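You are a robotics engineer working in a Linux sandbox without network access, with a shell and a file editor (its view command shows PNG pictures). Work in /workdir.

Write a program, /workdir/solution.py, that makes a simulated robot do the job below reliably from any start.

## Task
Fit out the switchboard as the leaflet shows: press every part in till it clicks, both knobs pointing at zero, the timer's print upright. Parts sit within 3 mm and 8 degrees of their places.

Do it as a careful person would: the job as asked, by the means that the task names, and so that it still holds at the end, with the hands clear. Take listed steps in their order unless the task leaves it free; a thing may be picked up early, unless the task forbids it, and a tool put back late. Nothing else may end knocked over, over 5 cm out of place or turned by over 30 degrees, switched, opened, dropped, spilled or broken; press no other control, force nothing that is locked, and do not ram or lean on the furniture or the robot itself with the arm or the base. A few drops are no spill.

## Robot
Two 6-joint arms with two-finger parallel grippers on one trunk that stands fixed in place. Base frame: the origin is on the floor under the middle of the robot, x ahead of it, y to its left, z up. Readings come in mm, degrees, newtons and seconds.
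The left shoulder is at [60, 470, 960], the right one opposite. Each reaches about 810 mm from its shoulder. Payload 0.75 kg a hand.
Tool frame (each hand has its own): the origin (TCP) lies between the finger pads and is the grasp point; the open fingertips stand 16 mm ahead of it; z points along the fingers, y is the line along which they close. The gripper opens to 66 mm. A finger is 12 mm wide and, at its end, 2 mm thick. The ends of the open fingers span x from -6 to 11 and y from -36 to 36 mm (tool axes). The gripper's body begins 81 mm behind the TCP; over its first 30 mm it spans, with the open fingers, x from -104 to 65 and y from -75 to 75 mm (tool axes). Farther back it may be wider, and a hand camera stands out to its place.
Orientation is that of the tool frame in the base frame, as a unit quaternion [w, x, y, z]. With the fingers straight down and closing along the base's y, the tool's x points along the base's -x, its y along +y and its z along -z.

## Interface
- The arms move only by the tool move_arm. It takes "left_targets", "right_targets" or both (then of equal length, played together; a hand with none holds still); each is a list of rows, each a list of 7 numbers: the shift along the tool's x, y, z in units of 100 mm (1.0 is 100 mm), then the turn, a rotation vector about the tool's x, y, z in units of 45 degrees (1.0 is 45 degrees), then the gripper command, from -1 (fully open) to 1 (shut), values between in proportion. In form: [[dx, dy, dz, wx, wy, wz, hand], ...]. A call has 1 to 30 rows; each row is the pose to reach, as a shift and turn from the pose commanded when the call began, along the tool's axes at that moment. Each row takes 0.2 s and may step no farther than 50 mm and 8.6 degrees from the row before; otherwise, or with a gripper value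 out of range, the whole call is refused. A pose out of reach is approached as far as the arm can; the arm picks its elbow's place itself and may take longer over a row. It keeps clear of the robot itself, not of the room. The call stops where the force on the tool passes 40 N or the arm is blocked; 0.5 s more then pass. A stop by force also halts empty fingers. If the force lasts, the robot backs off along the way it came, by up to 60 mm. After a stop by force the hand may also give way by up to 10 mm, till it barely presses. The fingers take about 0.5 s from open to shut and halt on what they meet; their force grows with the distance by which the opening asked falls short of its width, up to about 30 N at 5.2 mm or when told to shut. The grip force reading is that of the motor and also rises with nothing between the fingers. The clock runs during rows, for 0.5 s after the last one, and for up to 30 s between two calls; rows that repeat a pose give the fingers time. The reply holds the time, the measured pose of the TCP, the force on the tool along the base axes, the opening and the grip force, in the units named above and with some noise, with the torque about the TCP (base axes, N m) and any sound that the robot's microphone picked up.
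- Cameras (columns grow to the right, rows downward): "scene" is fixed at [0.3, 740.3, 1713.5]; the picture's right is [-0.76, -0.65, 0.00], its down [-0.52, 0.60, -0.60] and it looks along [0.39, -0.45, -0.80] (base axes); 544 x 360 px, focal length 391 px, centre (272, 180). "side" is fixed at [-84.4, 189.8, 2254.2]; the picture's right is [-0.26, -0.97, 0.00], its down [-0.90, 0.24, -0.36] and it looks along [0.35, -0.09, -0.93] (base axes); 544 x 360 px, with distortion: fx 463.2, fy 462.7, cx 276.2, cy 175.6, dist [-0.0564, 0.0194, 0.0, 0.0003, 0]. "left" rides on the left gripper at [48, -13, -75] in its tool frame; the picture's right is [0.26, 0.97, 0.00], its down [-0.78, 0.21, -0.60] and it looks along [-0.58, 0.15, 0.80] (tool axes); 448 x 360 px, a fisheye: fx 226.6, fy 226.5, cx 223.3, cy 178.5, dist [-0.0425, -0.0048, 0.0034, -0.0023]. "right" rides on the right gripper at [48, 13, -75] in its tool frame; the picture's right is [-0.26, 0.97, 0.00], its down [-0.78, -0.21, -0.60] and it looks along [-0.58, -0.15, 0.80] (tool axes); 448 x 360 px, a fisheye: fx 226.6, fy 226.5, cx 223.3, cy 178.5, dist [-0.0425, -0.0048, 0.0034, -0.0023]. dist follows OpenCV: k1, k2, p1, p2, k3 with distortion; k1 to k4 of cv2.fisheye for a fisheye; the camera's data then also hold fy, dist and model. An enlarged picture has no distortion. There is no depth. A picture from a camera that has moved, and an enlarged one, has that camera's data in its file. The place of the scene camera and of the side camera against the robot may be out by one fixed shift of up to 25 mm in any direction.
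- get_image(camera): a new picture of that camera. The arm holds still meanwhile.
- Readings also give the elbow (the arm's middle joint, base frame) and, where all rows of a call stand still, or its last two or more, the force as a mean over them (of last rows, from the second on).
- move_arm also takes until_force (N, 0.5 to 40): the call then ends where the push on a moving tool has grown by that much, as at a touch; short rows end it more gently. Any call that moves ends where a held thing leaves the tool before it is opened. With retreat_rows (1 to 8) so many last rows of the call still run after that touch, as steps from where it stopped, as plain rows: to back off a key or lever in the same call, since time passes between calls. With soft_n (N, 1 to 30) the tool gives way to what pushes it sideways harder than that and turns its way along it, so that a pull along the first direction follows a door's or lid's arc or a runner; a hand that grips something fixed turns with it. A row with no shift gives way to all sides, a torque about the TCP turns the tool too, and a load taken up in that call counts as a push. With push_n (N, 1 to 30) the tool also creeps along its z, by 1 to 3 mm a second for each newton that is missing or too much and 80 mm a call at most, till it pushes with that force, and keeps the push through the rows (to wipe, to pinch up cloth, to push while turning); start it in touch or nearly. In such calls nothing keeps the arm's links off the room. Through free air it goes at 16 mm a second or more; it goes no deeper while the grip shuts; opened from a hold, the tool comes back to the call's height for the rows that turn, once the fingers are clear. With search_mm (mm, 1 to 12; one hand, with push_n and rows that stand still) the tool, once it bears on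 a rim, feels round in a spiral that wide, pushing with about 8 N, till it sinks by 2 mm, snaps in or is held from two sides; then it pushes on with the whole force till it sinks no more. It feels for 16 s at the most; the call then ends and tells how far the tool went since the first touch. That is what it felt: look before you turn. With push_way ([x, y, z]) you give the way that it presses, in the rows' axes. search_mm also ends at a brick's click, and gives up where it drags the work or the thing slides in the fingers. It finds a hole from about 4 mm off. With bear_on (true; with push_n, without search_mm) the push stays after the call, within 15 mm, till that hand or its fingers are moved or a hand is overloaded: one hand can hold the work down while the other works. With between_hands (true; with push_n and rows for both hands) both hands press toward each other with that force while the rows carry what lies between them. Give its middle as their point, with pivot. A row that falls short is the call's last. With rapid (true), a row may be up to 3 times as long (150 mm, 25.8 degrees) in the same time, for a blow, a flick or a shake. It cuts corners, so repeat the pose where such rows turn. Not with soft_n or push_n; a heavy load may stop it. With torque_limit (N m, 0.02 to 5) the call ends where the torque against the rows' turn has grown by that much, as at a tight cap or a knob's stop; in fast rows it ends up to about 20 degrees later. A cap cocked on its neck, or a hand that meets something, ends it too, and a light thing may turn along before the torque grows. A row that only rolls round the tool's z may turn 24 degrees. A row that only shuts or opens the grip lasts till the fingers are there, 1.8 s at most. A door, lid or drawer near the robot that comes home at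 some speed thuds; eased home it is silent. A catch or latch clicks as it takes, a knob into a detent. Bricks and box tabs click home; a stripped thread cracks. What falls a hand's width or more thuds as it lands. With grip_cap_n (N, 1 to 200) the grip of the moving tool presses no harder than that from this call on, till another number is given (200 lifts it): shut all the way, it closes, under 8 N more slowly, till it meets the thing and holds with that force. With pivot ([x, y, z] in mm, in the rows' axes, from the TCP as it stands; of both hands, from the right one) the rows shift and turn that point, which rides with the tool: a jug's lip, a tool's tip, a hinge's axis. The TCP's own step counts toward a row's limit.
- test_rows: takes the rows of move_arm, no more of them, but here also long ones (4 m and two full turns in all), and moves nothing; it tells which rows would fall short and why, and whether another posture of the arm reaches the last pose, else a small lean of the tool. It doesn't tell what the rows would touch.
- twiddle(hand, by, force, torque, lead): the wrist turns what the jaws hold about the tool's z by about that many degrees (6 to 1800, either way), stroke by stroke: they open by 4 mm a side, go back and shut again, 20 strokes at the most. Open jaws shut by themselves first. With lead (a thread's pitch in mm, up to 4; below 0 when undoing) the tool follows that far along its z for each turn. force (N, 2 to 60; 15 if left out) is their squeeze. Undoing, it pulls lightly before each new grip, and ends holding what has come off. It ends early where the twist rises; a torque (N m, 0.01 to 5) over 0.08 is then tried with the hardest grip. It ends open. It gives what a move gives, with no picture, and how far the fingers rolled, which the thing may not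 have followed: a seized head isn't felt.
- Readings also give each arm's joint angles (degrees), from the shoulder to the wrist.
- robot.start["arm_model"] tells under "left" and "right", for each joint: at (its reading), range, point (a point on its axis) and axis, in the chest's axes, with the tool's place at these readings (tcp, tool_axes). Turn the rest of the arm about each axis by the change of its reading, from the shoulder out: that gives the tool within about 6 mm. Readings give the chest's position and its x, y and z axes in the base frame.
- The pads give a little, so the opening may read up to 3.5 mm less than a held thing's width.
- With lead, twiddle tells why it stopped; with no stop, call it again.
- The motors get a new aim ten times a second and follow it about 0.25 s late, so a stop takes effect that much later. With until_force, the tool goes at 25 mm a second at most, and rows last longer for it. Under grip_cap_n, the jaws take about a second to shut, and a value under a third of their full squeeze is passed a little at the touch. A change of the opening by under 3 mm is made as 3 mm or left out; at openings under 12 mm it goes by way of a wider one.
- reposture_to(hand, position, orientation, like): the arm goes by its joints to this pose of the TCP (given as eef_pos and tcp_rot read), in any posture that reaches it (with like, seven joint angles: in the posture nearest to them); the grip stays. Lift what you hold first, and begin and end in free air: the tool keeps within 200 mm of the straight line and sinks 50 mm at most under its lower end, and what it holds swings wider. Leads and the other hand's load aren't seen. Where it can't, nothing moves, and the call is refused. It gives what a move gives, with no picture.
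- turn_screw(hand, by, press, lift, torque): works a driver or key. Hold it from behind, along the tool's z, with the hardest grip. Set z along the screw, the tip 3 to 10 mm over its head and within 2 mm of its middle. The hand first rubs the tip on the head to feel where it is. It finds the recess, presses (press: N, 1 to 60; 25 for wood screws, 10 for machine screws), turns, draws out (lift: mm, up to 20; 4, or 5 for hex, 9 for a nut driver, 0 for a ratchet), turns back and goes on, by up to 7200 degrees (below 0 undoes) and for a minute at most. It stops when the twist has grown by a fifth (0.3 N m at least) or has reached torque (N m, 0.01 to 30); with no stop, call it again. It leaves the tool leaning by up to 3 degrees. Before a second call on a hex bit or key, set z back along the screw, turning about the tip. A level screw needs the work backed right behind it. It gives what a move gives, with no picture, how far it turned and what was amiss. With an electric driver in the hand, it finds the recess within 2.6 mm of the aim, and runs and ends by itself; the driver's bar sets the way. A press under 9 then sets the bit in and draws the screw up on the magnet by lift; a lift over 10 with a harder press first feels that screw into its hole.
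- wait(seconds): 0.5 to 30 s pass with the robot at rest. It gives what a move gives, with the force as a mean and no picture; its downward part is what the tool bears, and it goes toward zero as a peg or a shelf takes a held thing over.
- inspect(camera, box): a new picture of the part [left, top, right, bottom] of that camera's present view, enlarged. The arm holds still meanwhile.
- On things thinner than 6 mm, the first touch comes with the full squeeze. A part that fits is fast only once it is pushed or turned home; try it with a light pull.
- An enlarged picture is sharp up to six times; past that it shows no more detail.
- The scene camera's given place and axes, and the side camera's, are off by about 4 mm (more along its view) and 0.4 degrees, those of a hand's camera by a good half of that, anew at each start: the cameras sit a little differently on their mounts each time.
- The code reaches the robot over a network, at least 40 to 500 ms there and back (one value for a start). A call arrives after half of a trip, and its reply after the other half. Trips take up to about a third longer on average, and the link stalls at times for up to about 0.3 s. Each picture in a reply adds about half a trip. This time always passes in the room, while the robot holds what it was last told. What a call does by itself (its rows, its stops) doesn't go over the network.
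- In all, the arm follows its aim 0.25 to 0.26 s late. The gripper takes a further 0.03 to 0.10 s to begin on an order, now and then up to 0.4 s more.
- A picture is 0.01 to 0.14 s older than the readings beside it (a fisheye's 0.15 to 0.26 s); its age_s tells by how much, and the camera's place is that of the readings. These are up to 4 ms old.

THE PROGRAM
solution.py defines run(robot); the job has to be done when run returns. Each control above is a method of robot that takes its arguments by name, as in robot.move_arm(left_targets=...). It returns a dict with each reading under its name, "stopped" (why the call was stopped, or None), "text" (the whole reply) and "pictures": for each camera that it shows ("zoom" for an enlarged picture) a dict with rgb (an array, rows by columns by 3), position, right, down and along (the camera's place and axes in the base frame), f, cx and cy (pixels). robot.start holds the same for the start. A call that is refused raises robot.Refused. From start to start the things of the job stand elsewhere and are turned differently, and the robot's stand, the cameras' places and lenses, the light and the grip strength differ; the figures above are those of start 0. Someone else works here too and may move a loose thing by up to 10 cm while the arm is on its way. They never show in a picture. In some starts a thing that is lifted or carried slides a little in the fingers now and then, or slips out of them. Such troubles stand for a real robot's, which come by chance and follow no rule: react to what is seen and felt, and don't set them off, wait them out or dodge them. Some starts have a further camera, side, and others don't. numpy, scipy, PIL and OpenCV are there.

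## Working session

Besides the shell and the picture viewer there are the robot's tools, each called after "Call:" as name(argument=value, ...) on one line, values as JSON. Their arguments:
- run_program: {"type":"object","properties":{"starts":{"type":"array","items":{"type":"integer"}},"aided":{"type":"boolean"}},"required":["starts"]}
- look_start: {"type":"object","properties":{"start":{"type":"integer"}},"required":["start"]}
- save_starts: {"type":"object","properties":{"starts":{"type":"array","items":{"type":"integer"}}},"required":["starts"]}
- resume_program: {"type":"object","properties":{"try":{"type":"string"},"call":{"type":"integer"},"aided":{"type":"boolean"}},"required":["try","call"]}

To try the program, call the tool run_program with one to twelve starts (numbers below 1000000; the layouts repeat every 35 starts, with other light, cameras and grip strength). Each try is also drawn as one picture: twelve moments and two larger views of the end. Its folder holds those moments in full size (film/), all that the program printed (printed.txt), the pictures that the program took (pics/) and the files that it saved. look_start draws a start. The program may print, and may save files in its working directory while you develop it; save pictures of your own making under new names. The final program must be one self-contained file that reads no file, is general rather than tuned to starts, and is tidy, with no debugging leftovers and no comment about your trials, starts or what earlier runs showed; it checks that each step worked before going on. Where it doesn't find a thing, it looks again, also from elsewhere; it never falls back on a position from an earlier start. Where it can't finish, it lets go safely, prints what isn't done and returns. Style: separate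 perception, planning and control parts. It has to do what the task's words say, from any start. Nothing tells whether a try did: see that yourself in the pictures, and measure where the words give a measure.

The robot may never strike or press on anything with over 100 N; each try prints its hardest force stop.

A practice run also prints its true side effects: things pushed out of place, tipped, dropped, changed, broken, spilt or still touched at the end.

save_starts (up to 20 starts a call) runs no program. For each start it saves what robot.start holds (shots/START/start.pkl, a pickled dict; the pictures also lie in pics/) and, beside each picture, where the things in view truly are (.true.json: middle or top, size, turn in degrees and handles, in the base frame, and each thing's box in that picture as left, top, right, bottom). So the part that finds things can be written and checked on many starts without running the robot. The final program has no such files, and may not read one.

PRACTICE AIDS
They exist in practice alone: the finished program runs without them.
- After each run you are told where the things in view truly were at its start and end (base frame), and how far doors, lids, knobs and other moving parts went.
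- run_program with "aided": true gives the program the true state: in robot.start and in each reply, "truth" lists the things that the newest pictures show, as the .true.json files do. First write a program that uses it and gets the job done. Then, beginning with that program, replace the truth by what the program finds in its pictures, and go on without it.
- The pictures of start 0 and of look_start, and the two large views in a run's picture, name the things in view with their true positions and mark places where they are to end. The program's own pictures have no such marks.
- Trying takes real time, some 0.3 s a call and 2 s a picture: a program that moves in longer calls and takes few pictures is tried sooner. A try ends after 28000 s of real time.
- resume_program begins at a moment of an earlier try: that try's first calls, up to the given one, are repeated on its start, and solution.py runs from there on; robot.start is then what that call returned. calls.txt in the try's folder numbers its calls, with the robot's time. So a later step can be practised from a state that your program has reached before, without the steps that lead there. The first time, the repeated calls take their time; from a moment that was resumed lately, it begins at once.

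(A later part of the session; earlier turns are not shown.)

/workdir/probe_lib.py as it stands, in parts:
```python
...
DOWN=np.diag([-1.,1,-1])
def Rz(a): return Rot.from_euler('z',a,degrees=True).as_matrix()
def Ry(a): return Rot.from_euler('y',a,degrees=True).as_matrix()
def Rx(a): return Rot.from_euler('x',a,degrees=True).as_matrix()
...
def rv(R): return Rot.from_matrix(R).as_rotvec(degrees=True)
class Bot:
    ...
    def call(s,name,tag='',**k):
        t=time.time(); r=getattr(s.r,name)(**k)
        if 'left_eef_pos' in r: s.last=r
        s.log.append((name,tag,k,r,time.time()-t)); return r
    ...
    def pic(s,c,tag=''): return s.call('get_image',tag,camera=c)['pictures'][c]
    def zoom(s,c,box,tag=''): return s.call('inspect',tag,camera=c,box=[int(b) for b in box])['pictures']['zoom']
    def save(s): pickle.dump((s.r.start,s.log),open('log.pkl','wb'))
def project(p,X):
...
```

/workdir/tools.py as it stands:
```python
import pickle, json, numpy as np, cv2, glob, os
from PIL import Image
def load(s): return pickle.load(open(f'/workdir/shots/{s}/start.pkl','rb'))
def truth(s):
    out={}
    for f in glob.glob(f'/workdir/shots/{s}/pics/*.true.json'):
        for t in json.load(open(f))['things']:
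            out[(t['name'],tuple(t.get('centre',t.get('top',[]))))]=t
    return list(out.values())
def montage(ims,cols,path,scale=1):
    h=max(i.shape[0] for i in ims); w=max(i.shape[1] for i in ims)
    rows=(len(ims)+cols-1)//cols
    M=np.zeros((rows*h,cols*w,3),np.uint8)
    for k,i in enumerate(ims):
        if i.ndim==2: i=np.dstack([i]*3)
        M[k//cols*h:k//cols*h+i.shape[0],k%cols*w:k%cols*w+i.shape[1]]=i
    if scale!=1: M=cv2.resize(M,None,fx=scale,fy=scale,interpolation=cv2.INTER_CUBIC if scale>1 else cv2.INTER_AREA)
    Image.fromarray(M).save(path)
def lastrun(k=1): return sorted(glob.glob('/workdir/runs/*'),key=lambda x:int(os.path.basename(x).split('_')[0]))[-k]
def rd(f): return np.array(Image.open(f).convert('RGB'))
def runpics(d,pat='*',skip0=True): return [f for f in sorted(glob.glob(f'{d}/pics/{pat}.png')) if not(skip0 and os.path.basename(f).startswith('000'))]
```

View /workdir/v/a.png

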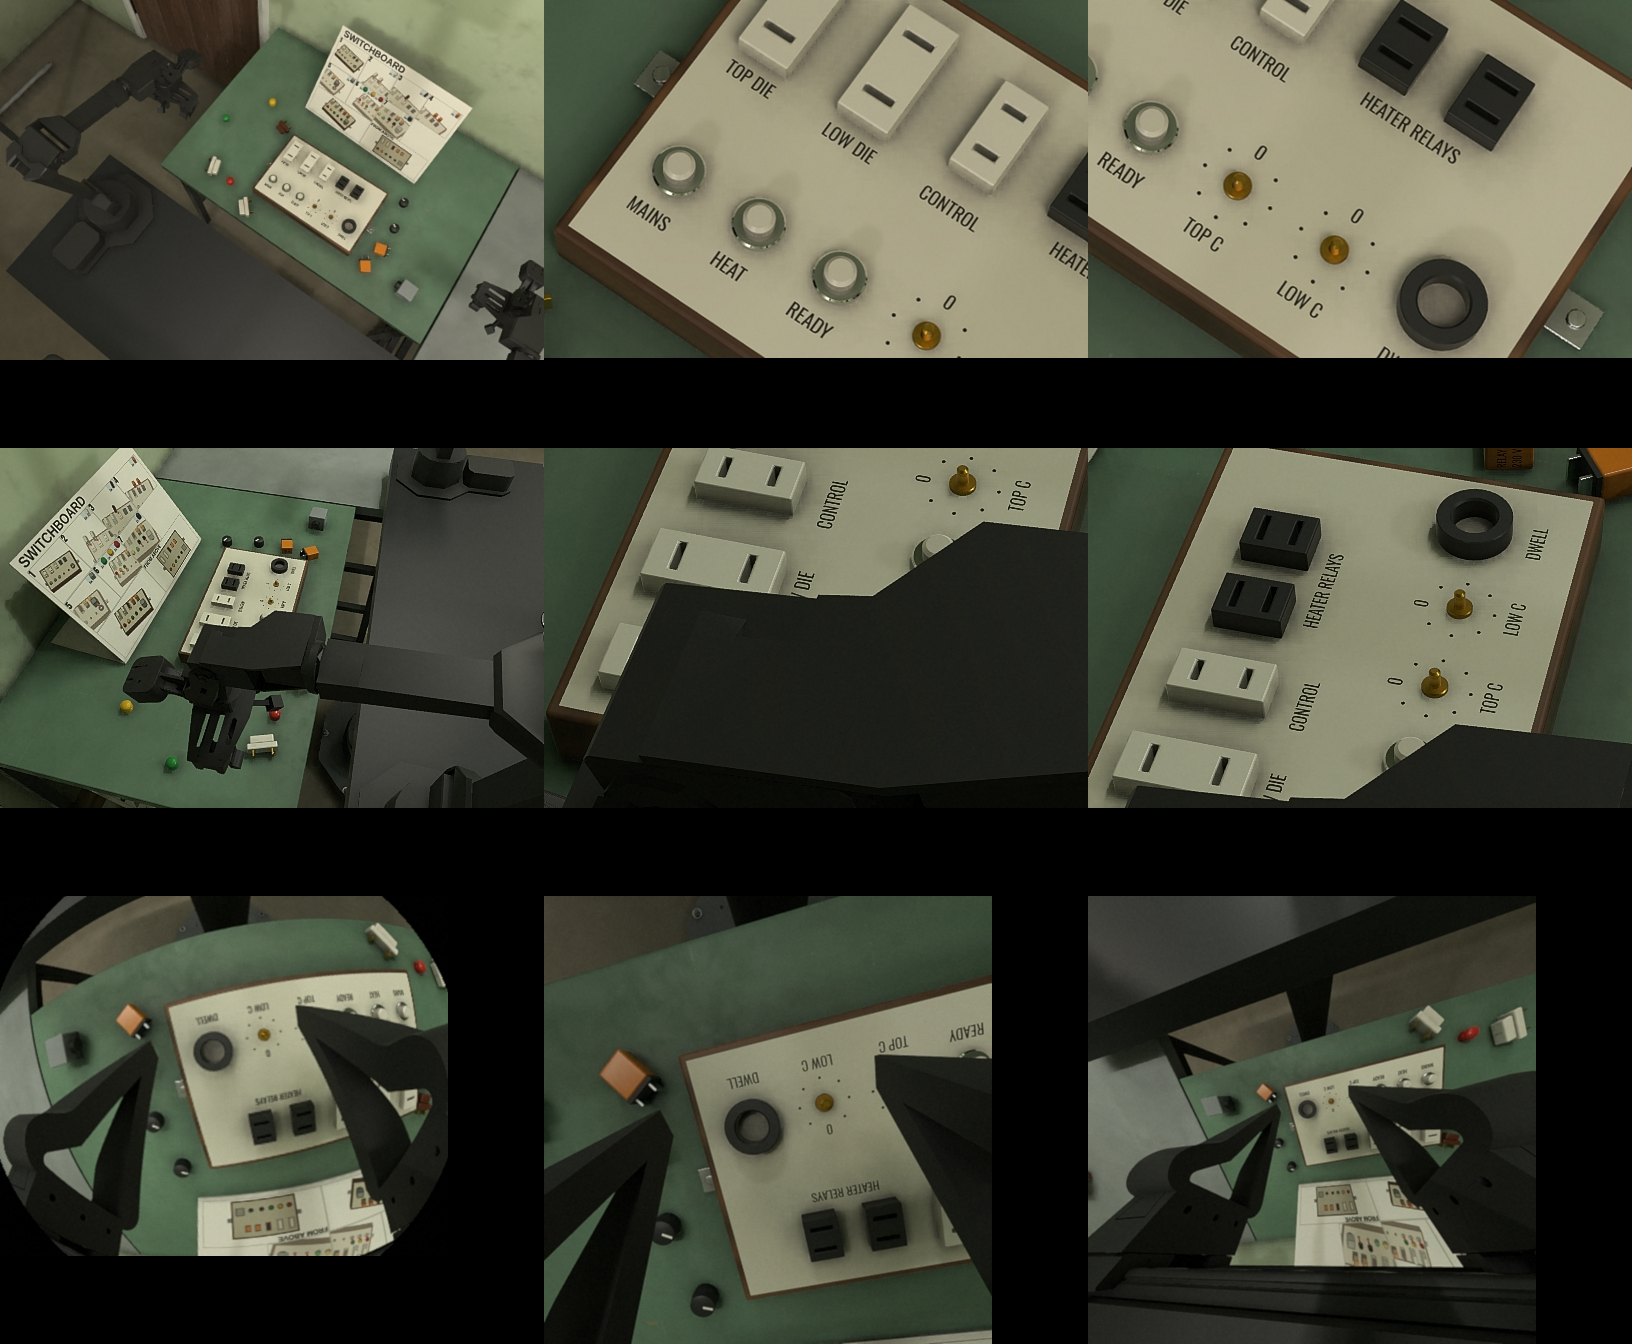

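```bash
cd /workdir; cat > kin.py <<'E'
import numpy as np
from scipy.spatial.transform import Rotation as Rot
class Kin:
    def __init__(s,model,chest):
        act=[i for i,a in enumerate(model['axis']) if np.linalg.norm(a)>.5]
        s.act=act
        at=np.radians(np.array(model['at'])[act]); ax=np.array(model['axis'])[act]; ax/=np.linalg.norm(ax,axis=1)[:,None]
        pt=np.array(model['point'])[act]+chest
        s.lim=np.array(model['range'])[act]
        s.at,s.ax,s.pt=at,ax,pt
        s.tcp=np.array(model['tcp'])+chest; s.R=Rot.from_matrix(np.array(model['tool_axes']).T).as_matrix()
    def fk(s,q,full=False):
        R=np.eye(3); t=np.zeros(3); A=[];P=[]
        for a,p,d in zip(s.ax,s.pt,np.radians(q)-s.at):
            A.append(R@a);P.append(R@p+t)
            r=Rot.from_rotvec(a*d).as_matrix(); t=t+R@(p-r@p); R=R@r
        if full: return R@s.tcp+t,R@s.R,np.array(A),np.array(P)
        return R@s.tcp+t,R@s.R
E
python3 -c "
from tools import *; from kin import *
np.set_printoptions(precision=2,suppress=True,linewidth=200)
for s in (0,7):
  d=load(s)
  for h in ('left','right'):
    k=Kin(d['arm_model'][h],np.array([0,0,960.]))
    p,R,A,P=k.fk(np.zeros(6),True); print(h,p,R.ravel()); print(np.c_[A,P])
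"
```

```text
left [ 119.43  469.96 1759.74] [ 1.  0. -0. -0.  1.  0.  0. -0.  1.]
[[   0.      0.     -1.     60.    470.    912.  ]
 [   0.      1.      0.     60.    470.    960.  ]
 [   0.      1.     -0.    119.58  470.01 1260.01]
 [   0.     -0.     -1.    119.56  469.98 1459.94]
 [   0.      1.      0.    119.53  469.99 1560.01]
 [   0.     -0.     -1.    119.5   469.99 1664.78]]
right [ 119.49 -470.03 1759.61] [ 1. -0. -0.  0.  1. -0.  0.  0.  1.]
[[   0.      0.      1.     60.   -470.    911.9 ]
 [  -0.      1.      0.     60.   -470.    960.  ]
 [  -0.      1.     -0.    119.58 -469.97 1259.98]
 [  -0.     -0.      1.    119.5  -469.95 1459.95]
 [  -0.      1.      0.    119.56 -470.04 1559.9 ]
 [  -0.     -0.      1.    119.49 -470.06 1664.61]]
left [ 119.54  469.96 1759.67] [ 1.  0. -0. -0.  1.  0.  0. -0.  1.]
[[   0.      0.     -1.     60.    470.    911.9 ]
 [  -0.      1.      0.     60.    470.    960.  ]
 [  -0.      1.      0.    119.55  470.02 1260.02]
 [   0.     -0.     -1.    119.58  469.99 1459.97]
 [  -0.      1.     -0.    119.6   469.97 1559.95]
 [   0.     -0.     -1.    119.58  470.01 1664.66]]
right [ 119.46 -469.96 1759.71] [ 1. -0. -0.  0.  1.  0.  0. -0.  1.]
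[[   0.      0.      1.     60.   -470.    912.  ]
 [   0.      1.      0.     60.   -470.    960.  ]
 [   0.      1.      0.    119.55 -469.98 1259.99]
 [  -0.     -0.      1.    119.5  -470.03 1459.97]
 [   0.      1.     -0.    119.52 -470.01 1559.99]
 [   0.      0.      1.    119.54 -469.99 1664.7 ]]
```

```bash
cd /workdir; cat >> probe_lib.py <<'E'
SH={'left':np.array([60,470,960.]),'right':np.array([60,-470,960.])}; SG={'left':-1,'right':1}
LIM=np.array([[-175,175],[-104,70],[2,178],[-175,175],[-105,126],[-175,175.]])
def fk(h,q):
    g=SG[h]; R=Rz(g*q[0])@Ry(q[1]); p=SH[h]+R@[59.55,0,300]; R=R@Ry(q[2]); p=p+R@[0,0,300]
    R=R@Rz(g*q[3])@Ry(q[4])@Rz(g*q[5]); return p+R@[0,0,199.7],R
def ik(h,p,R,flip=False):
    g=SG[h]; w=np.array(p)-R[:,2]*199.7-SH[h]; a=np.degrees(np.arctan2(w[1],w[0])); r=np.hypot(w[0],w[1]); L=np.linalg.norm(w)
    u=np.hypot(59.55,300); o=np.degrees(np.arctan2(59.55,300))
    c=(L*L-u*u-300*300)/(2*u*300)
    if abs(c)>1: return None
    e=np.arccos(c); q2=np.degrees(np.arctan2(r,w[2])-np.arctan2(300*np.sin(e),u+300*np.cos(e)))-o; q3=np.degrees(e)+o
    M=(Rz(a)@Ry(q2+q3)).T@R; sg=-1 if flip else 1
    q5=sg*np.degrees(np.arccos(np.clip(M[2,2],-1,1))); q4=np.degrees(np.arctan2(sg*M[1,2],sg*M[0,2])); q6=np.degrees(np.arctan2(sg*M[2,1],-sg*M[2,0]))
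    q=np.array([g*a,q2,q3,g*q4,q5,g*q6])
    return q if ((q>=LIM[:,0])&(q<=LIM[:,1])).all() else None
def joints(r,h): return np.delete(r[h+'_joint angles'],2)
def jgoto(b,h,p,R,grip=None):
    q1=ik(h,p,R); q0=joints(b.last,h)
    if q1 is None: print('unreachable',p); return None
    if grip is not None: b.grip[h]=grip
    n=1
    while True:
        P=[fk(h,q0+(q1-q0)*i/n) for i in range(n+1)]
        if all(np.linalg.norm(a[0]-c[0])<45 and np.linalg.norm(rv(a[1].T@c[1]))<8 for a,c in zip(P,P[1:])): break
        n+=1
    for k in range(0,n,30):
        p0,R0=P[k]
        rows=[list(R0.T@(x-p0)/100)+list(rv(R0.T@X)/45)+[b.grip[h]] for x,X in P[k+1:k+31]]
        r=b.call('move_arm',**{h+'_targets':rows})
    if r['stopped']: print('STOP',r['stopped'])
    return r
def part_pose(t): return np.array(t['centre']),t['yaw']
E
cat probe_lib.py > solution.py; cat >> solution.py <<'E'
def run(robot):
    b=Bot(robot)
    try:
        jgoto(b,'left',[200,750,1050],DOWN@Rz(-60))
        jgoto(b,'right',[200,-750,1050],DOWN@Rz(60))
        for c in ('side','scene'):
            p=b.pic(c,'full'); T=b.last['truth']
            im=p['rgb'].astype(float)
            for t in T:
                if 'leaflet' in t['name']: continue
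                u=project(p,t['centre'])[0]
                if 0<u[0]<544 and 0<u[1]<360: b.zoom(c,[u[0]-45,u[1]-30,u[0]+45,u[1]+30],t['name'])
            u=project(p,[470,0,765])[0]; w=260*p['f']/np.linalg.norm(p['position']-[470,0,765])
            b.zoom(c,[u[0]-w*1.2,u[1]-w*.8,u[0]+w*1.2,u[1]+w*.8],'board')
    finally: b.save()
E
```

```text
(no output)
```

Call:
run_program(starts=[3,8,25], aided=true)

```text
start 3: the program ran to its end; ended at 14 s after 28 calls; force stops 0; side effects: none; picture: runs/006_start3/film.png
truly, at the start (base frame, mm): porcelain fuse middle [657.0, 327.0, 752.0], turned -161.0 degrees; porcelain fuse middle [382.0, 146.0, 752.0], turned -157.0 degrees; small fuse middle [498.0, 258.0, 750.0], turned 144.0 degrees; relay middle [304.0, -151.0, 751.0], turned 161.0 degrees; relay middle [327.0, -316.0, 751.0], turned -138.0 degrees; timer middle [388.0, -402.0, 762.0], turned -140.0 degrees; red lamp lens middle [558.0, 224.0, 750.0], turned 97.0 degrees; yellow lamp lens middle [369.0, 318.0, 750.0], turned 30.0 degrees; green lamp lens middle [539.0, 175.0, 750.0], turned -61.0 degrees; heat knob middle [400.0, -328.0, 750.0], turned -140.0 degrees; heat knob middle [543.0, -302.0, 750.0], turned -142.0 degrees
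truly, at the end (base frame, mm): porcelain fuse middle [657.0, 327.0, 752.0], turned -161.0 degrees; porcelain fuse middle [382.0, 146.0, 752.0], turned -157.0 degrees; small fuse middle [498.0, 258.0, 750.0], turned 144.0 degrees; relay middle [304.0, -151.0, 751.0], turned 161.0 degrees; relay middle [327.0, -316.0, 751.0], turned -138.0 degrees; timer middle [388.0, -402.0, 762.0], turned -140.0 degrees; red lamp lens middle [558.0, 224.0, 750.0], turned 97.0 degrees; yellow lamp lens middle [369.0, 318.0, 750.0], turned 30.0 degrees; green lamp lens middle [539.0, 175.0, 750.0], turned -61.0 degrees; heat knob middle [400.0, -328.0, 750.0], turned -140.0 degrees; heat knob middle [543.0, -302.0, 750.0], turned -142.0 degrees

start 8: the program ran to its end; ended at 16 s after 28 calls; force stops 0; side effects: none; picture: runs/006_start8/film.png
truly, at the start (base frame, mm): porcelain fuse middle [584.0, 191.0, 752.0], turned 30.0 degrees; porcelain fuse middle [361.0, 265.0, 752.0], turned 116.0 degrees; small fuse middle [445.0, 217.0, 750.0], turned -137.0 degrees; relay middle [300.0, -2.0, 751.0], turned 67.0 degrees; relay middle [584.0, -334.0, 751.0], turned 64.0 degrees; timer middle [367.0, -404.0, 762.0], turned -45.0 degrees; red lamp lens middle [660.0, 262.0, 750.0], turned -117.0 degrees; yellow lamp lens middle [599.0, -80.0, 750.0], turned 22.0 degrees; green lamp lens middle [488.0, 332.0, 750.0], turned -147.0 degrees; heat knob middle [524.0, -321.0, 750.0], turned 179.0 degrees; heat knob middle [443.0, -367.0, 750.0], turned -161.0 degrees
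truly, at the end (base frame, mm): porcelain fuse middle [584.0, 191.0, 752.0], turned 30.0 degrees; porcelain fuse middle [361.0, 265.0, 752.0], turned 116.0 degrees; small fuse middle [445.0, 217.0, 750.0], turned -137.0 degrees; relay middle [300.0, -2.0, 751.0], turned 67.0 degrees; relay middle [584.0, -334.0, 751.0], turned 64.0 degrees; timer middle [367.0, -404.0, 762.0], turned -45.0 degrees; red lamp lens middle [660.0, 262.0, 750.0], turned -117.0 degrees; yellow lamp lens middle [599.0, -80.0, 750.0], turned 22.0 degrees; green lamp lens middle [488.0, 332.0, 750.0], turned -147.0 degrees; heat knob middle [524.0, -321.0, 750.0], turned 179.0 degrees; heat knob middle [443.0, -367.0, 750.0], turned -161.0 degrees

start 25: the program ran to its end; ended at 17 s after 28 calls; force stops 0; side effects: none; picture: runs/006_start25/film.png
truly, at the start (base frame, mm): porcelain fuse middle [593.0, 223.0, 752.0], turned 134.0 degrees; porcelain fuse middle [436.0, 408.0, 752.0], turned 88.0 degrees; small fuse middle [507.0, 299.0, 750.0], turned -48.0 degrees; relay middle [272.0, 73.0, 751.0], turned 42.0 degrees; relay middle [428.0, -179.0, 751.0], turned -29.0 degrees; timer middle [376.0, -333.0, 762.0], turned -37.0 degrees; red lamp lens middle [582.0, 300.0, 750.0], turned 42.0 degrees; yellow lamp lens middle [282.0, 191.0, 750.0], turned 87.0 degrees; green lamp lens middle [680.0, 335.0, 750.0], turned 113.0 degrees; heat knob middle [531.0, -187.0, 750.0], turned 14.0 degrees; heat knob middle [500.0, -253.0, 750.0], turned -151.0 degrees
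truly, at the end (base frame, mm): porcelain fuse middle [593.0, 223.0, 752.0], turned 134.0 degrees; porcelain fuse middle [436.0, 408.0, 752.0], turned 88.0 degrees; small fuse middle [507.0, 299.0, 750.0], turned -48.0 degrees; relay middle [272.0, 73.0, 751.0], turned 42.0 degrees; relay middle [428.0, -179.0, 751.0], turned -29.0 degrees; timer middle [376.0, -333.0, 762.0], turned -37.0 degrees; red lamp lens middle [582.0, 300.0, 750.0], turned 42.0 degrees; yellow lamp lens middle [282.0, 191.0, 750.0], turned 87.0 degrees; green lamp lens middle [680.0, 335.0, 750.0], turned 113.0 degrees; heat knob middle [531.0, -187.0, 750.0], turned 14.0 degrees; heat knob middle [500.0, -253.0, 750.0], turned -151.0 degrees
```

```bash
cd /workdir; cat >> tools.py <<'E'
def runlog(d): return pickle.load(open(d+'/log.pkl','rb'))
E
python3 -c "
from tools import *
from probe_lib import *
ims={}
for k in (1,2,3):
  st,L=runlog(lastrun(k))
  for n,tag,kw,r,t in L:
    if n=='get_image': T=list(r['truth'])
    if n=='inspect' and tag!='board':
      z=r['pictures']['zoom']
      t=min([t for t in T if t['name']==tag],key=lambda t:np.linalg.norm(project(z,t['centre'])[0]-[272,180]))
      u=project(z,t['centre'])[0]; s=z['f']/np.linalg.norm(z['position']-t['centre']); g=3.6/s
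      im=cv2.warpAffine(z['rgb'],np.array([[g,0,150-g*u[0]],[0,g,150-g*u[1]]]),(300,300),flags=cv2.INTER_CUBIC)
      im=(255*(im/255)**.7).astype(np.uint8)
      cv2.putText(im,'%d'%t['yaw'],(5,20),0,.6,(255,255,0),1)
      ims.setdefault(tag,[]).append(im)
montage(ims['porcelain fuse'][:12]+ims['small fuse'][:6]+ims['relay'][:12]+ims['timer'][:6],6,'v/a.png')
"
```

```text
(no output)
```

View /workdir/v/a.png

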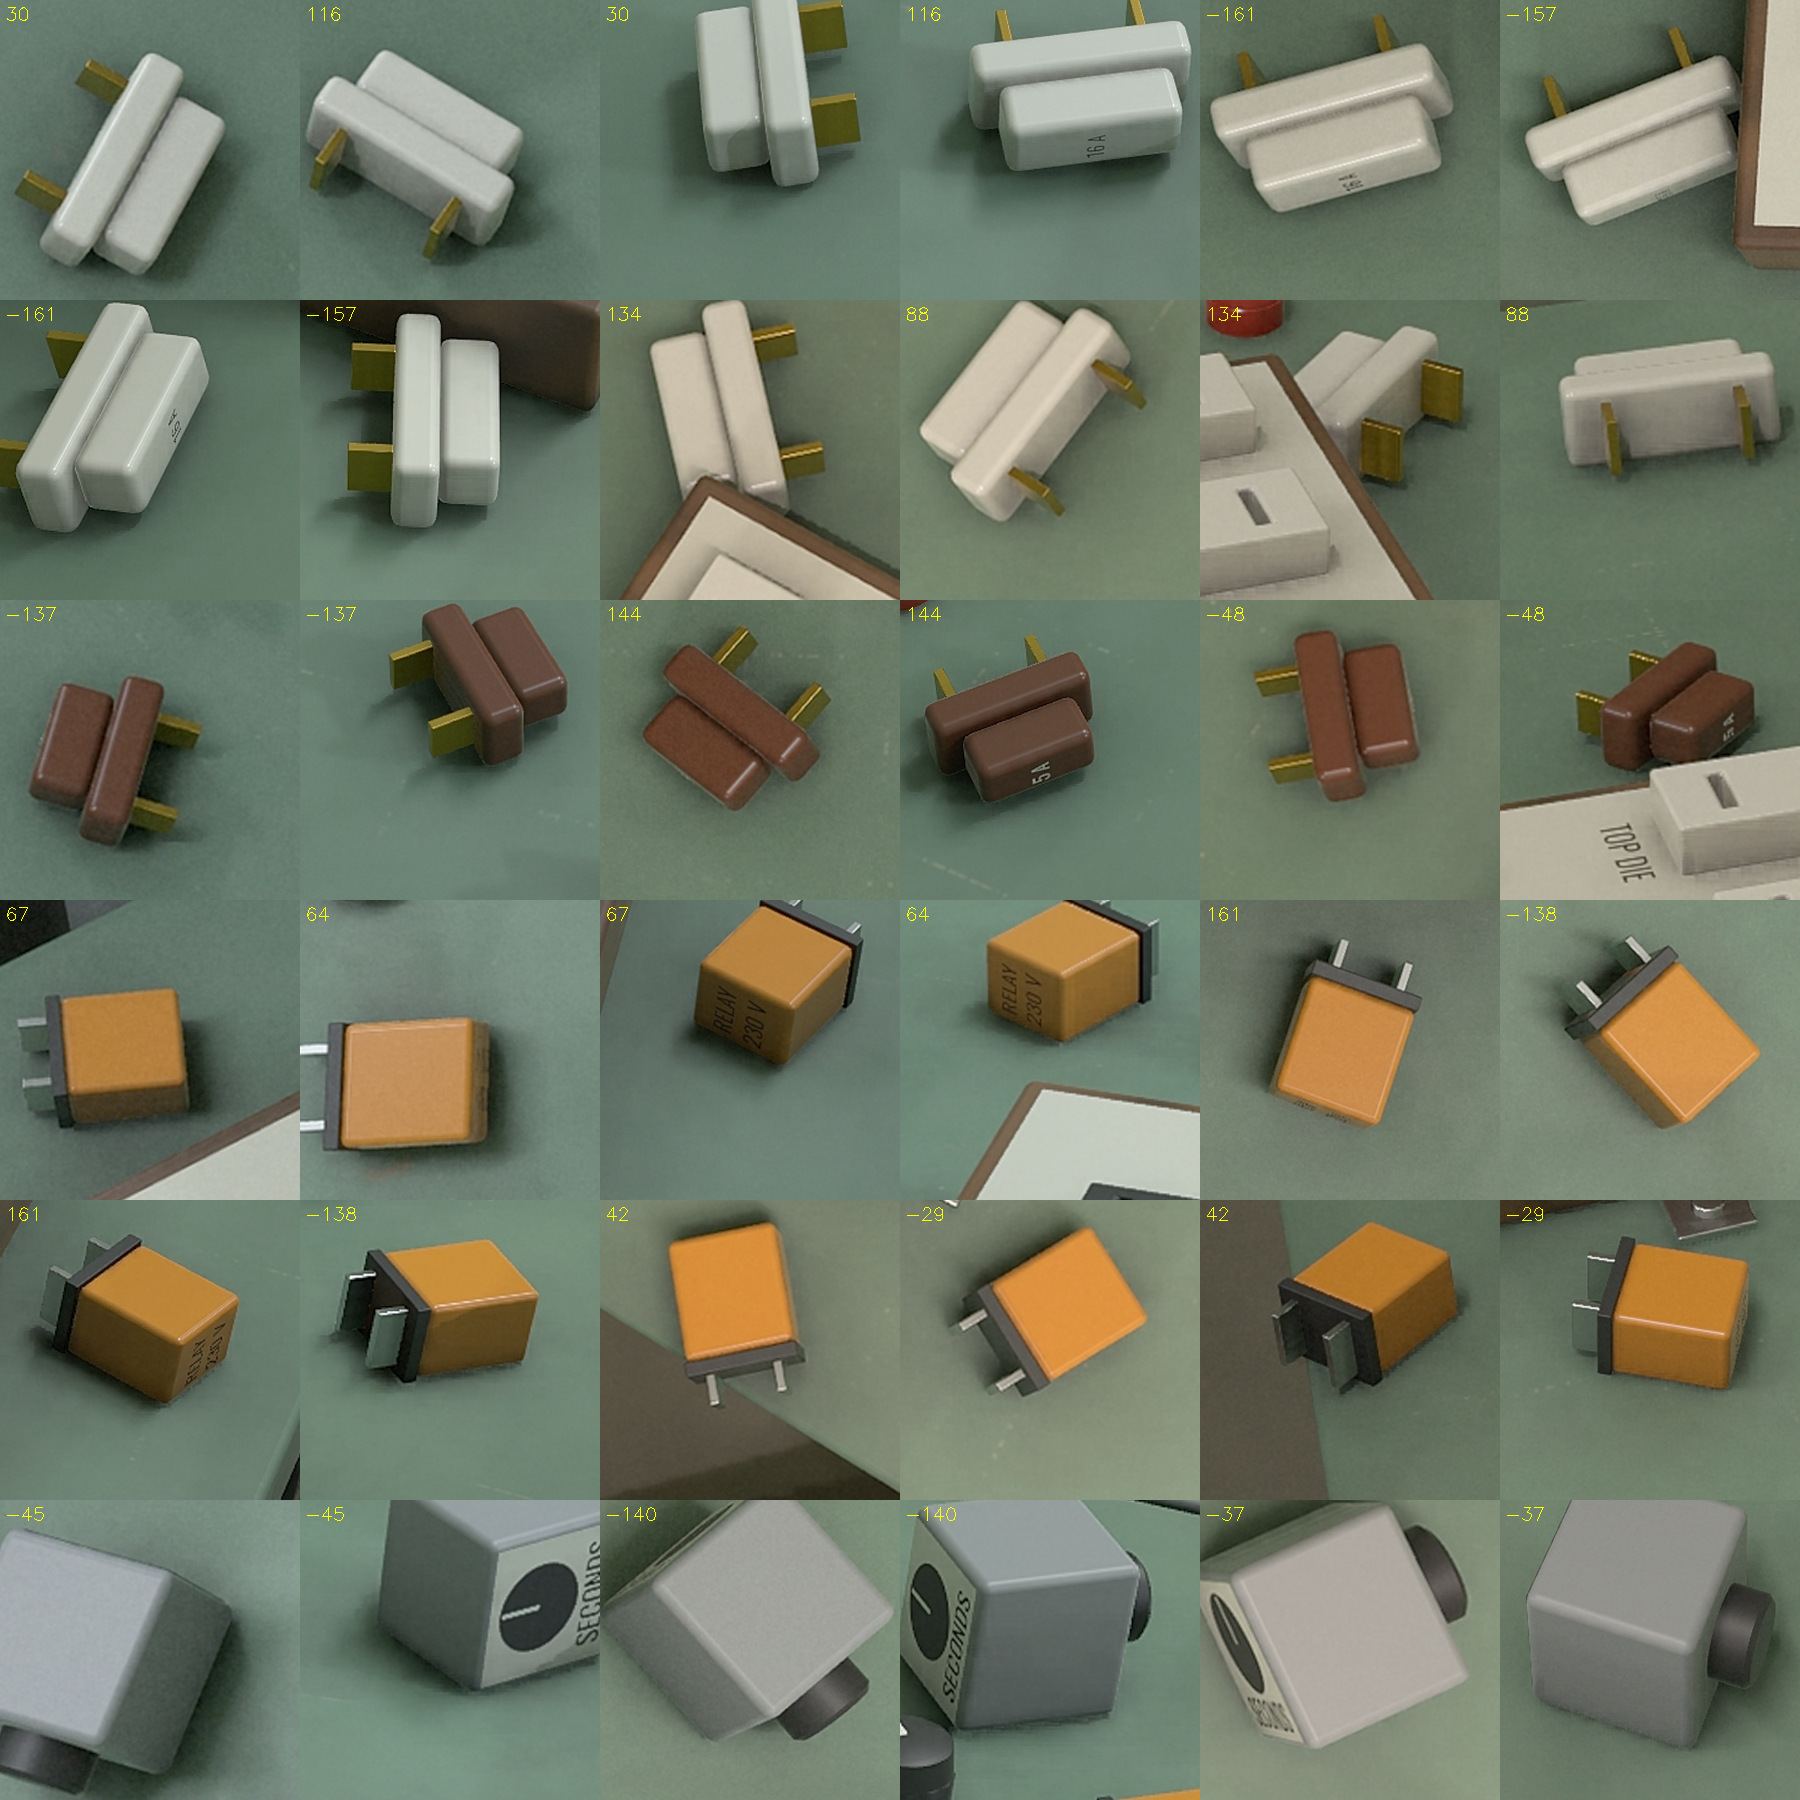

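```bash
cd /workdir; cat > t1.py <<'E'
from tools import *
from probe_lib import *
def rectify(z,c,yaw,Z,s=3,W=(360,220)):
    u,v=np.meshgrid(np.arange(W[0]*s)/s-W[0]/2,np.arange(W[1]*s)/s-W[1]/2)
    X=np.stack([-v,-u,0*u],-1).reshape(-1,3)@Rz(yaw).T+[c[0],c[1],Z]
    m=project(z,X).astype(np.float32).reshape(*u.shape,2)
    return cv2.remap(z['rgb'],m[...,0],m[...,1],cv2.INTER_CUBIC)
if __name__=='__main__':
  ims=[]
  for d in ('runs/006_start3','runs/006_start8'):
    st,L=runlog(d)
    for n,tag,kw,r,t in L:
        if tag=='board': ims.append(rectify(r['pictures']['zoom'],[480,-10],0,770,2,(420,280)))
  montage(ims,2,'v/a.png')
E
python3 t1.py
```

```text
(no output)
```

View /workdir/v/a.png

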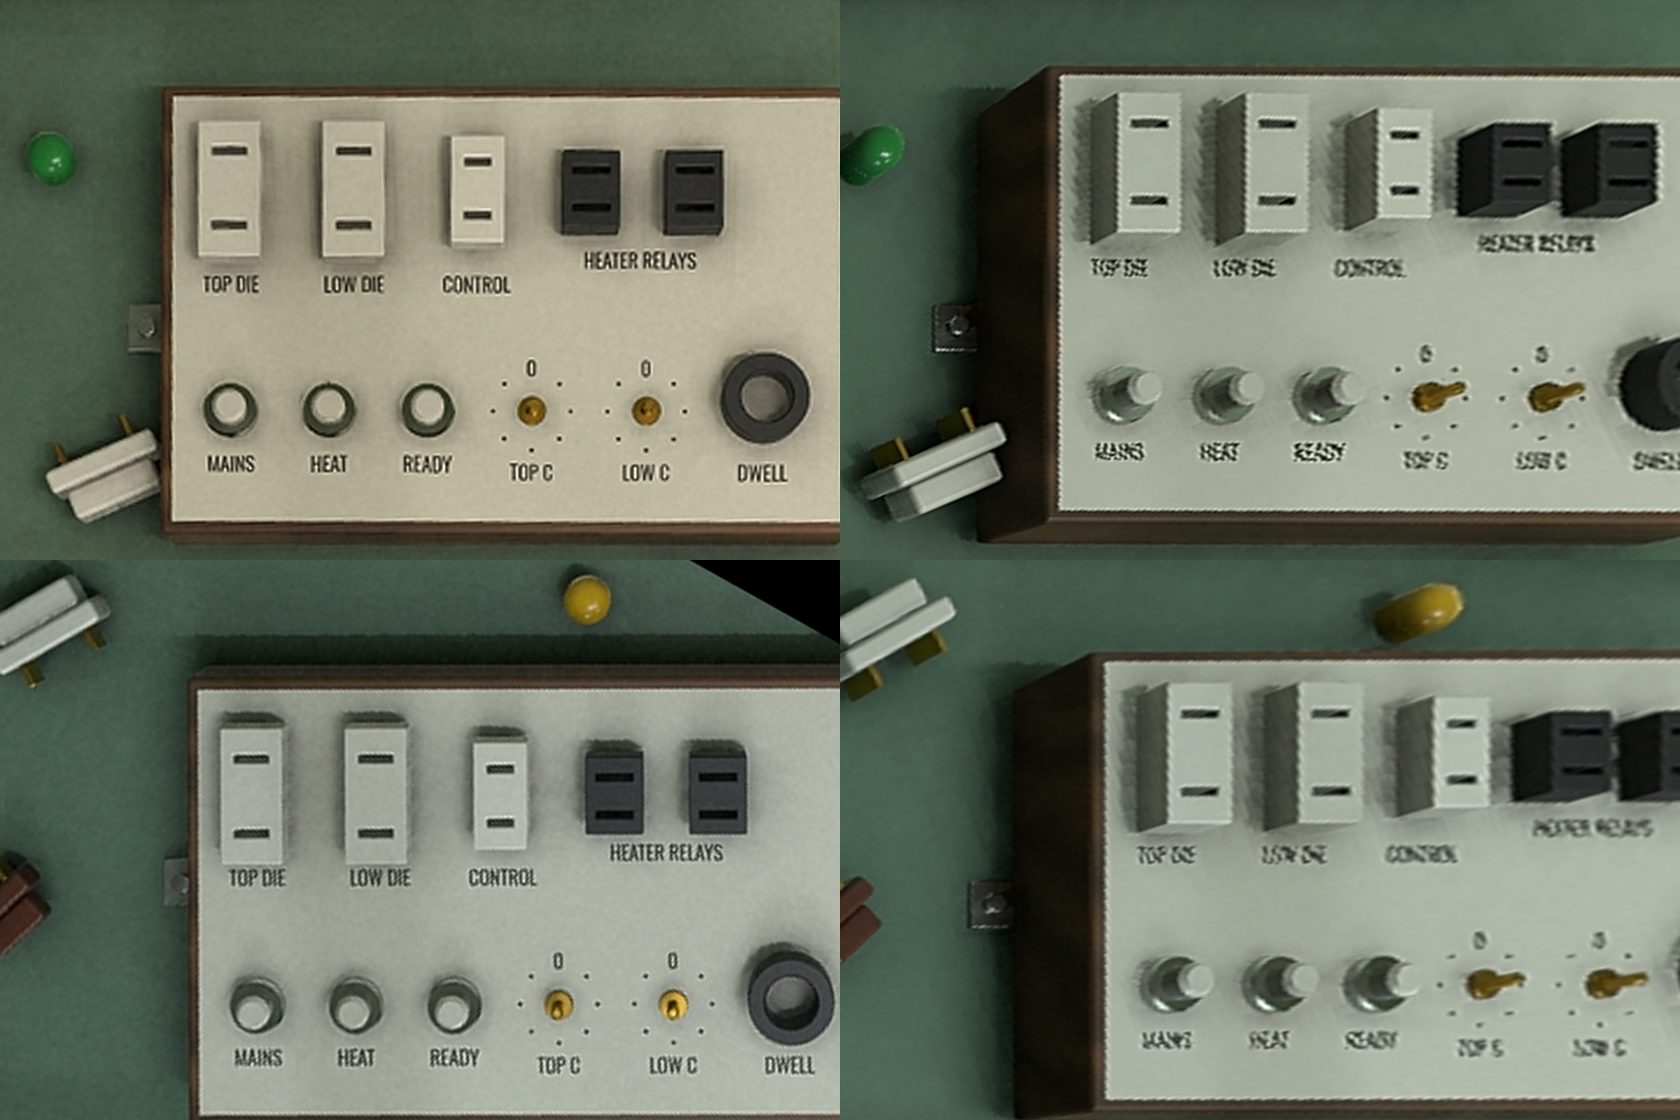

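```bash
cd /workdir; cat probe_lib.py > solution.py; cat >> solution.py <<'E'
def run(robot):
    b=Bot(robot); rng=np.random.default_rng(1)
    try:
        jgoto(b,'left',[200,750,1050],DOWN@Rz(-60))
        jgoto(b,'right',[200,-750,1050],DOWN@Rz(60))
        for c in ('side','scene'):
            p=b.pic(c,'full')
            for x in (410,520):
              for y in (70,-50,-170):
                u=project(p,[x,y,775])[0]; w=100*p['f']/np.linalg.norm(p['position']-[470,0,765])
                b.zoom(c,[u[0]-w*1.2,u[1]-w*.8,u[0]+w*1.2,u[1]+w*.8],'board')
        for h,g in (('left',1),('right',-1)):
            jgoto(b,h,[400,g*200,950],DOWN)
            n=0
            while n<22:
                P=np.array([rng.uniform(380,520),-50+g*rng.uniform(-20,170),rng.uniform(850,920)])
                R=Rx(-g*rng.uniform(-5,45))@Ry(-rng.uniform(-5,25))@Rz(rng.choice([0,0,90,-90,-g*45])+rng.uniform(-15,15))@DOWN
                q=ik(h,P,R)
                if q is None or q[2]<25 or abs(q[3])>90 or abs(q[5])>160 or q[4]<15: continue
                if min((P+R@[x,y,z])[2] for x in(-110,65) for y in (-75,75) for z in(-81,-130))<830: continue
                n+=1
                jgoto(b,h,P,R); b.call('wait',seconds=.5)
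                b.pic(h,'hand'); b.zoom(h,[110,60,340,290],'hand')
                b.log[-1][2]['cmd']=(P,R)
            jgoto(b,h,[400,g*200,950],DOWN)
            jgoto(b,h,[200,g*750,1050],DOWN@Rz(-g*60))
    finally: b.save()
E
```

```text
(no output)
```

Call:
run_program(starts=[8,3])

```text
start 8: the program ran to its end; ended at 219 s after 198 calls; force stops 0; side effects: none; picture: runs/007_start8/film.png
truly, at the start (base frame, mm): porcelain fuse middle [584.0, 191.0, 752.0], turned 30.0 degrees; porcelain fuse middle [361.0, 265.0, 752.0], turned 116.0 degrees; small fuse middle [445.0, 217.0, 750.0], turned -137.0 degrees; relay middle [300.0, -2.0, 751.0], turned 67.0 degrees; relay middle [584.0, -334.0, 751.0], turned 64.0 degrees; timer middle [367.0, -404.0, 762.0], turned -45.0 degrees; red lamp lens middle [660.0, 262.0, 750.0], turned -117.0 degrees; yellow lamp lens middle [599.0, -80.0, 750.0], turned 22.0 degrees; green lamp lens middle [488.0, 332.0, 750.0], turned -147.0 degrees; heat knob middle [524.0, -321.0, 750.0], turned 179.0 degrees; heat knob middle [443.0, -367.0, 750.0], turned -161.0 degrees
truly, at the end (base frame, mm): porcelain fuse middle [584.0, 191.0, 752.0], turned 30.0 degrees; porcelain fuse middle [361.0, 265.0, 752.0], turned 116.0 degrees; small fuse middle [445.0, 217.0, 750.0], turned -137.0 degrees; relay middle [300.0, -2.0, 751.0], turned 67.0 degrees; relay middle [584.0, -334.0, 751.0], turned 64.0 degrees; timer middle [367.0, -404.0, 762.0], turned -45.0 degrees; red lamp lens middle [660.0, 262.0, 750.0], turned -117.0 degrees; yellow lamp lens middle [599.0, -80.0, 750.0], turned 22.0 degrees; green lamp lens middle [488.0, 332.0, 750.0], turned -147.0 degrees; heat knob middle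 [524.0, -321.0, 750.0], turned 179.0 degrees; heat knob middle [443.0, -367.0, 750.0], turned -161.0 degrees

start 3: the program ran to its end; ended at 202 s after 198 calls; force stops 0; side effects: none; picture: runs/007_start3/film.png
truly, at the start (base frame, mm): porcelain fuse middle [657.0, 327.0, 752.0], turned -161.0 degrees; porcelain fuse middle [382.0, 146.0, 752.0], turned -157.0 degrees; small fuse middle [498.0, 258.0, 750.0], turned 144.0 degrees; relay middle [304.0, -151.0, 751.0], turned 161.0 degrees; relay middle [327.0, -316.0, 751.0], turned -138.0 degrees; timer middle [388.0, -402.0, 762.0], turned -140.0 degrees; red lamp lens middle [558.0, 224.0, 750.0], turned 97.0 degrees; yellow lamp lens middle [369.0, 318.0, 750.0], turned 30.0 degrees; green lamp lens middle [539.0, 175.0, 750.0], turned -61.0 degrees; heat knob middle [400.0, -328.0, 750.0], turned -140.0 degrees; heat knob middle [543.0, -302.0, 750.0], turned -142.0 degrees
truly, at the end (base frame, mm): porcelain fuse middle [657.0, 327.0, 752.0], turned -161.0 degrees; porcelain fuse middle [382.0, 146.0, 752.0], turned -157.0 degrees; small fuse middle [498.0, 258.0, 750.0], turned 144.0 degrees; relay middle [304.0, -151.0, 751.0], turned 161.0 degrees; relay middle [327.0, -316.0, 751.0], turned -138.0 degrees; timer middle [388.0, -402.0, 762.0], turned -140.0 degrees; red lamp lens middle [558.0, 224.0, 750.0], turned 97.0 degrees; yellow lamp lens middle [369.0, 318.0, 750.0], turned 30.0 degrees; green lamp lens middle [539.0, 175.0, 750.0], turned -61.0 degrees; heat knob middle [400.0, -328.0, 750.0], turned -140.0 degrees; heat knob middle [543.0, -302.0, 750.0], turned -142.0 degrees
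```

```bash
cd /workdir; python3 -c "
from tools import *
st,L=runlog('runs/007_start8')
H=[list(r['pictures'].values())[0]['rgb'] for n,tag,kw,r,t in L if tag=='hand']
montage(H[0:8]+H[44:48],4,'v/a.png')
"
```

```text
(no output)
```

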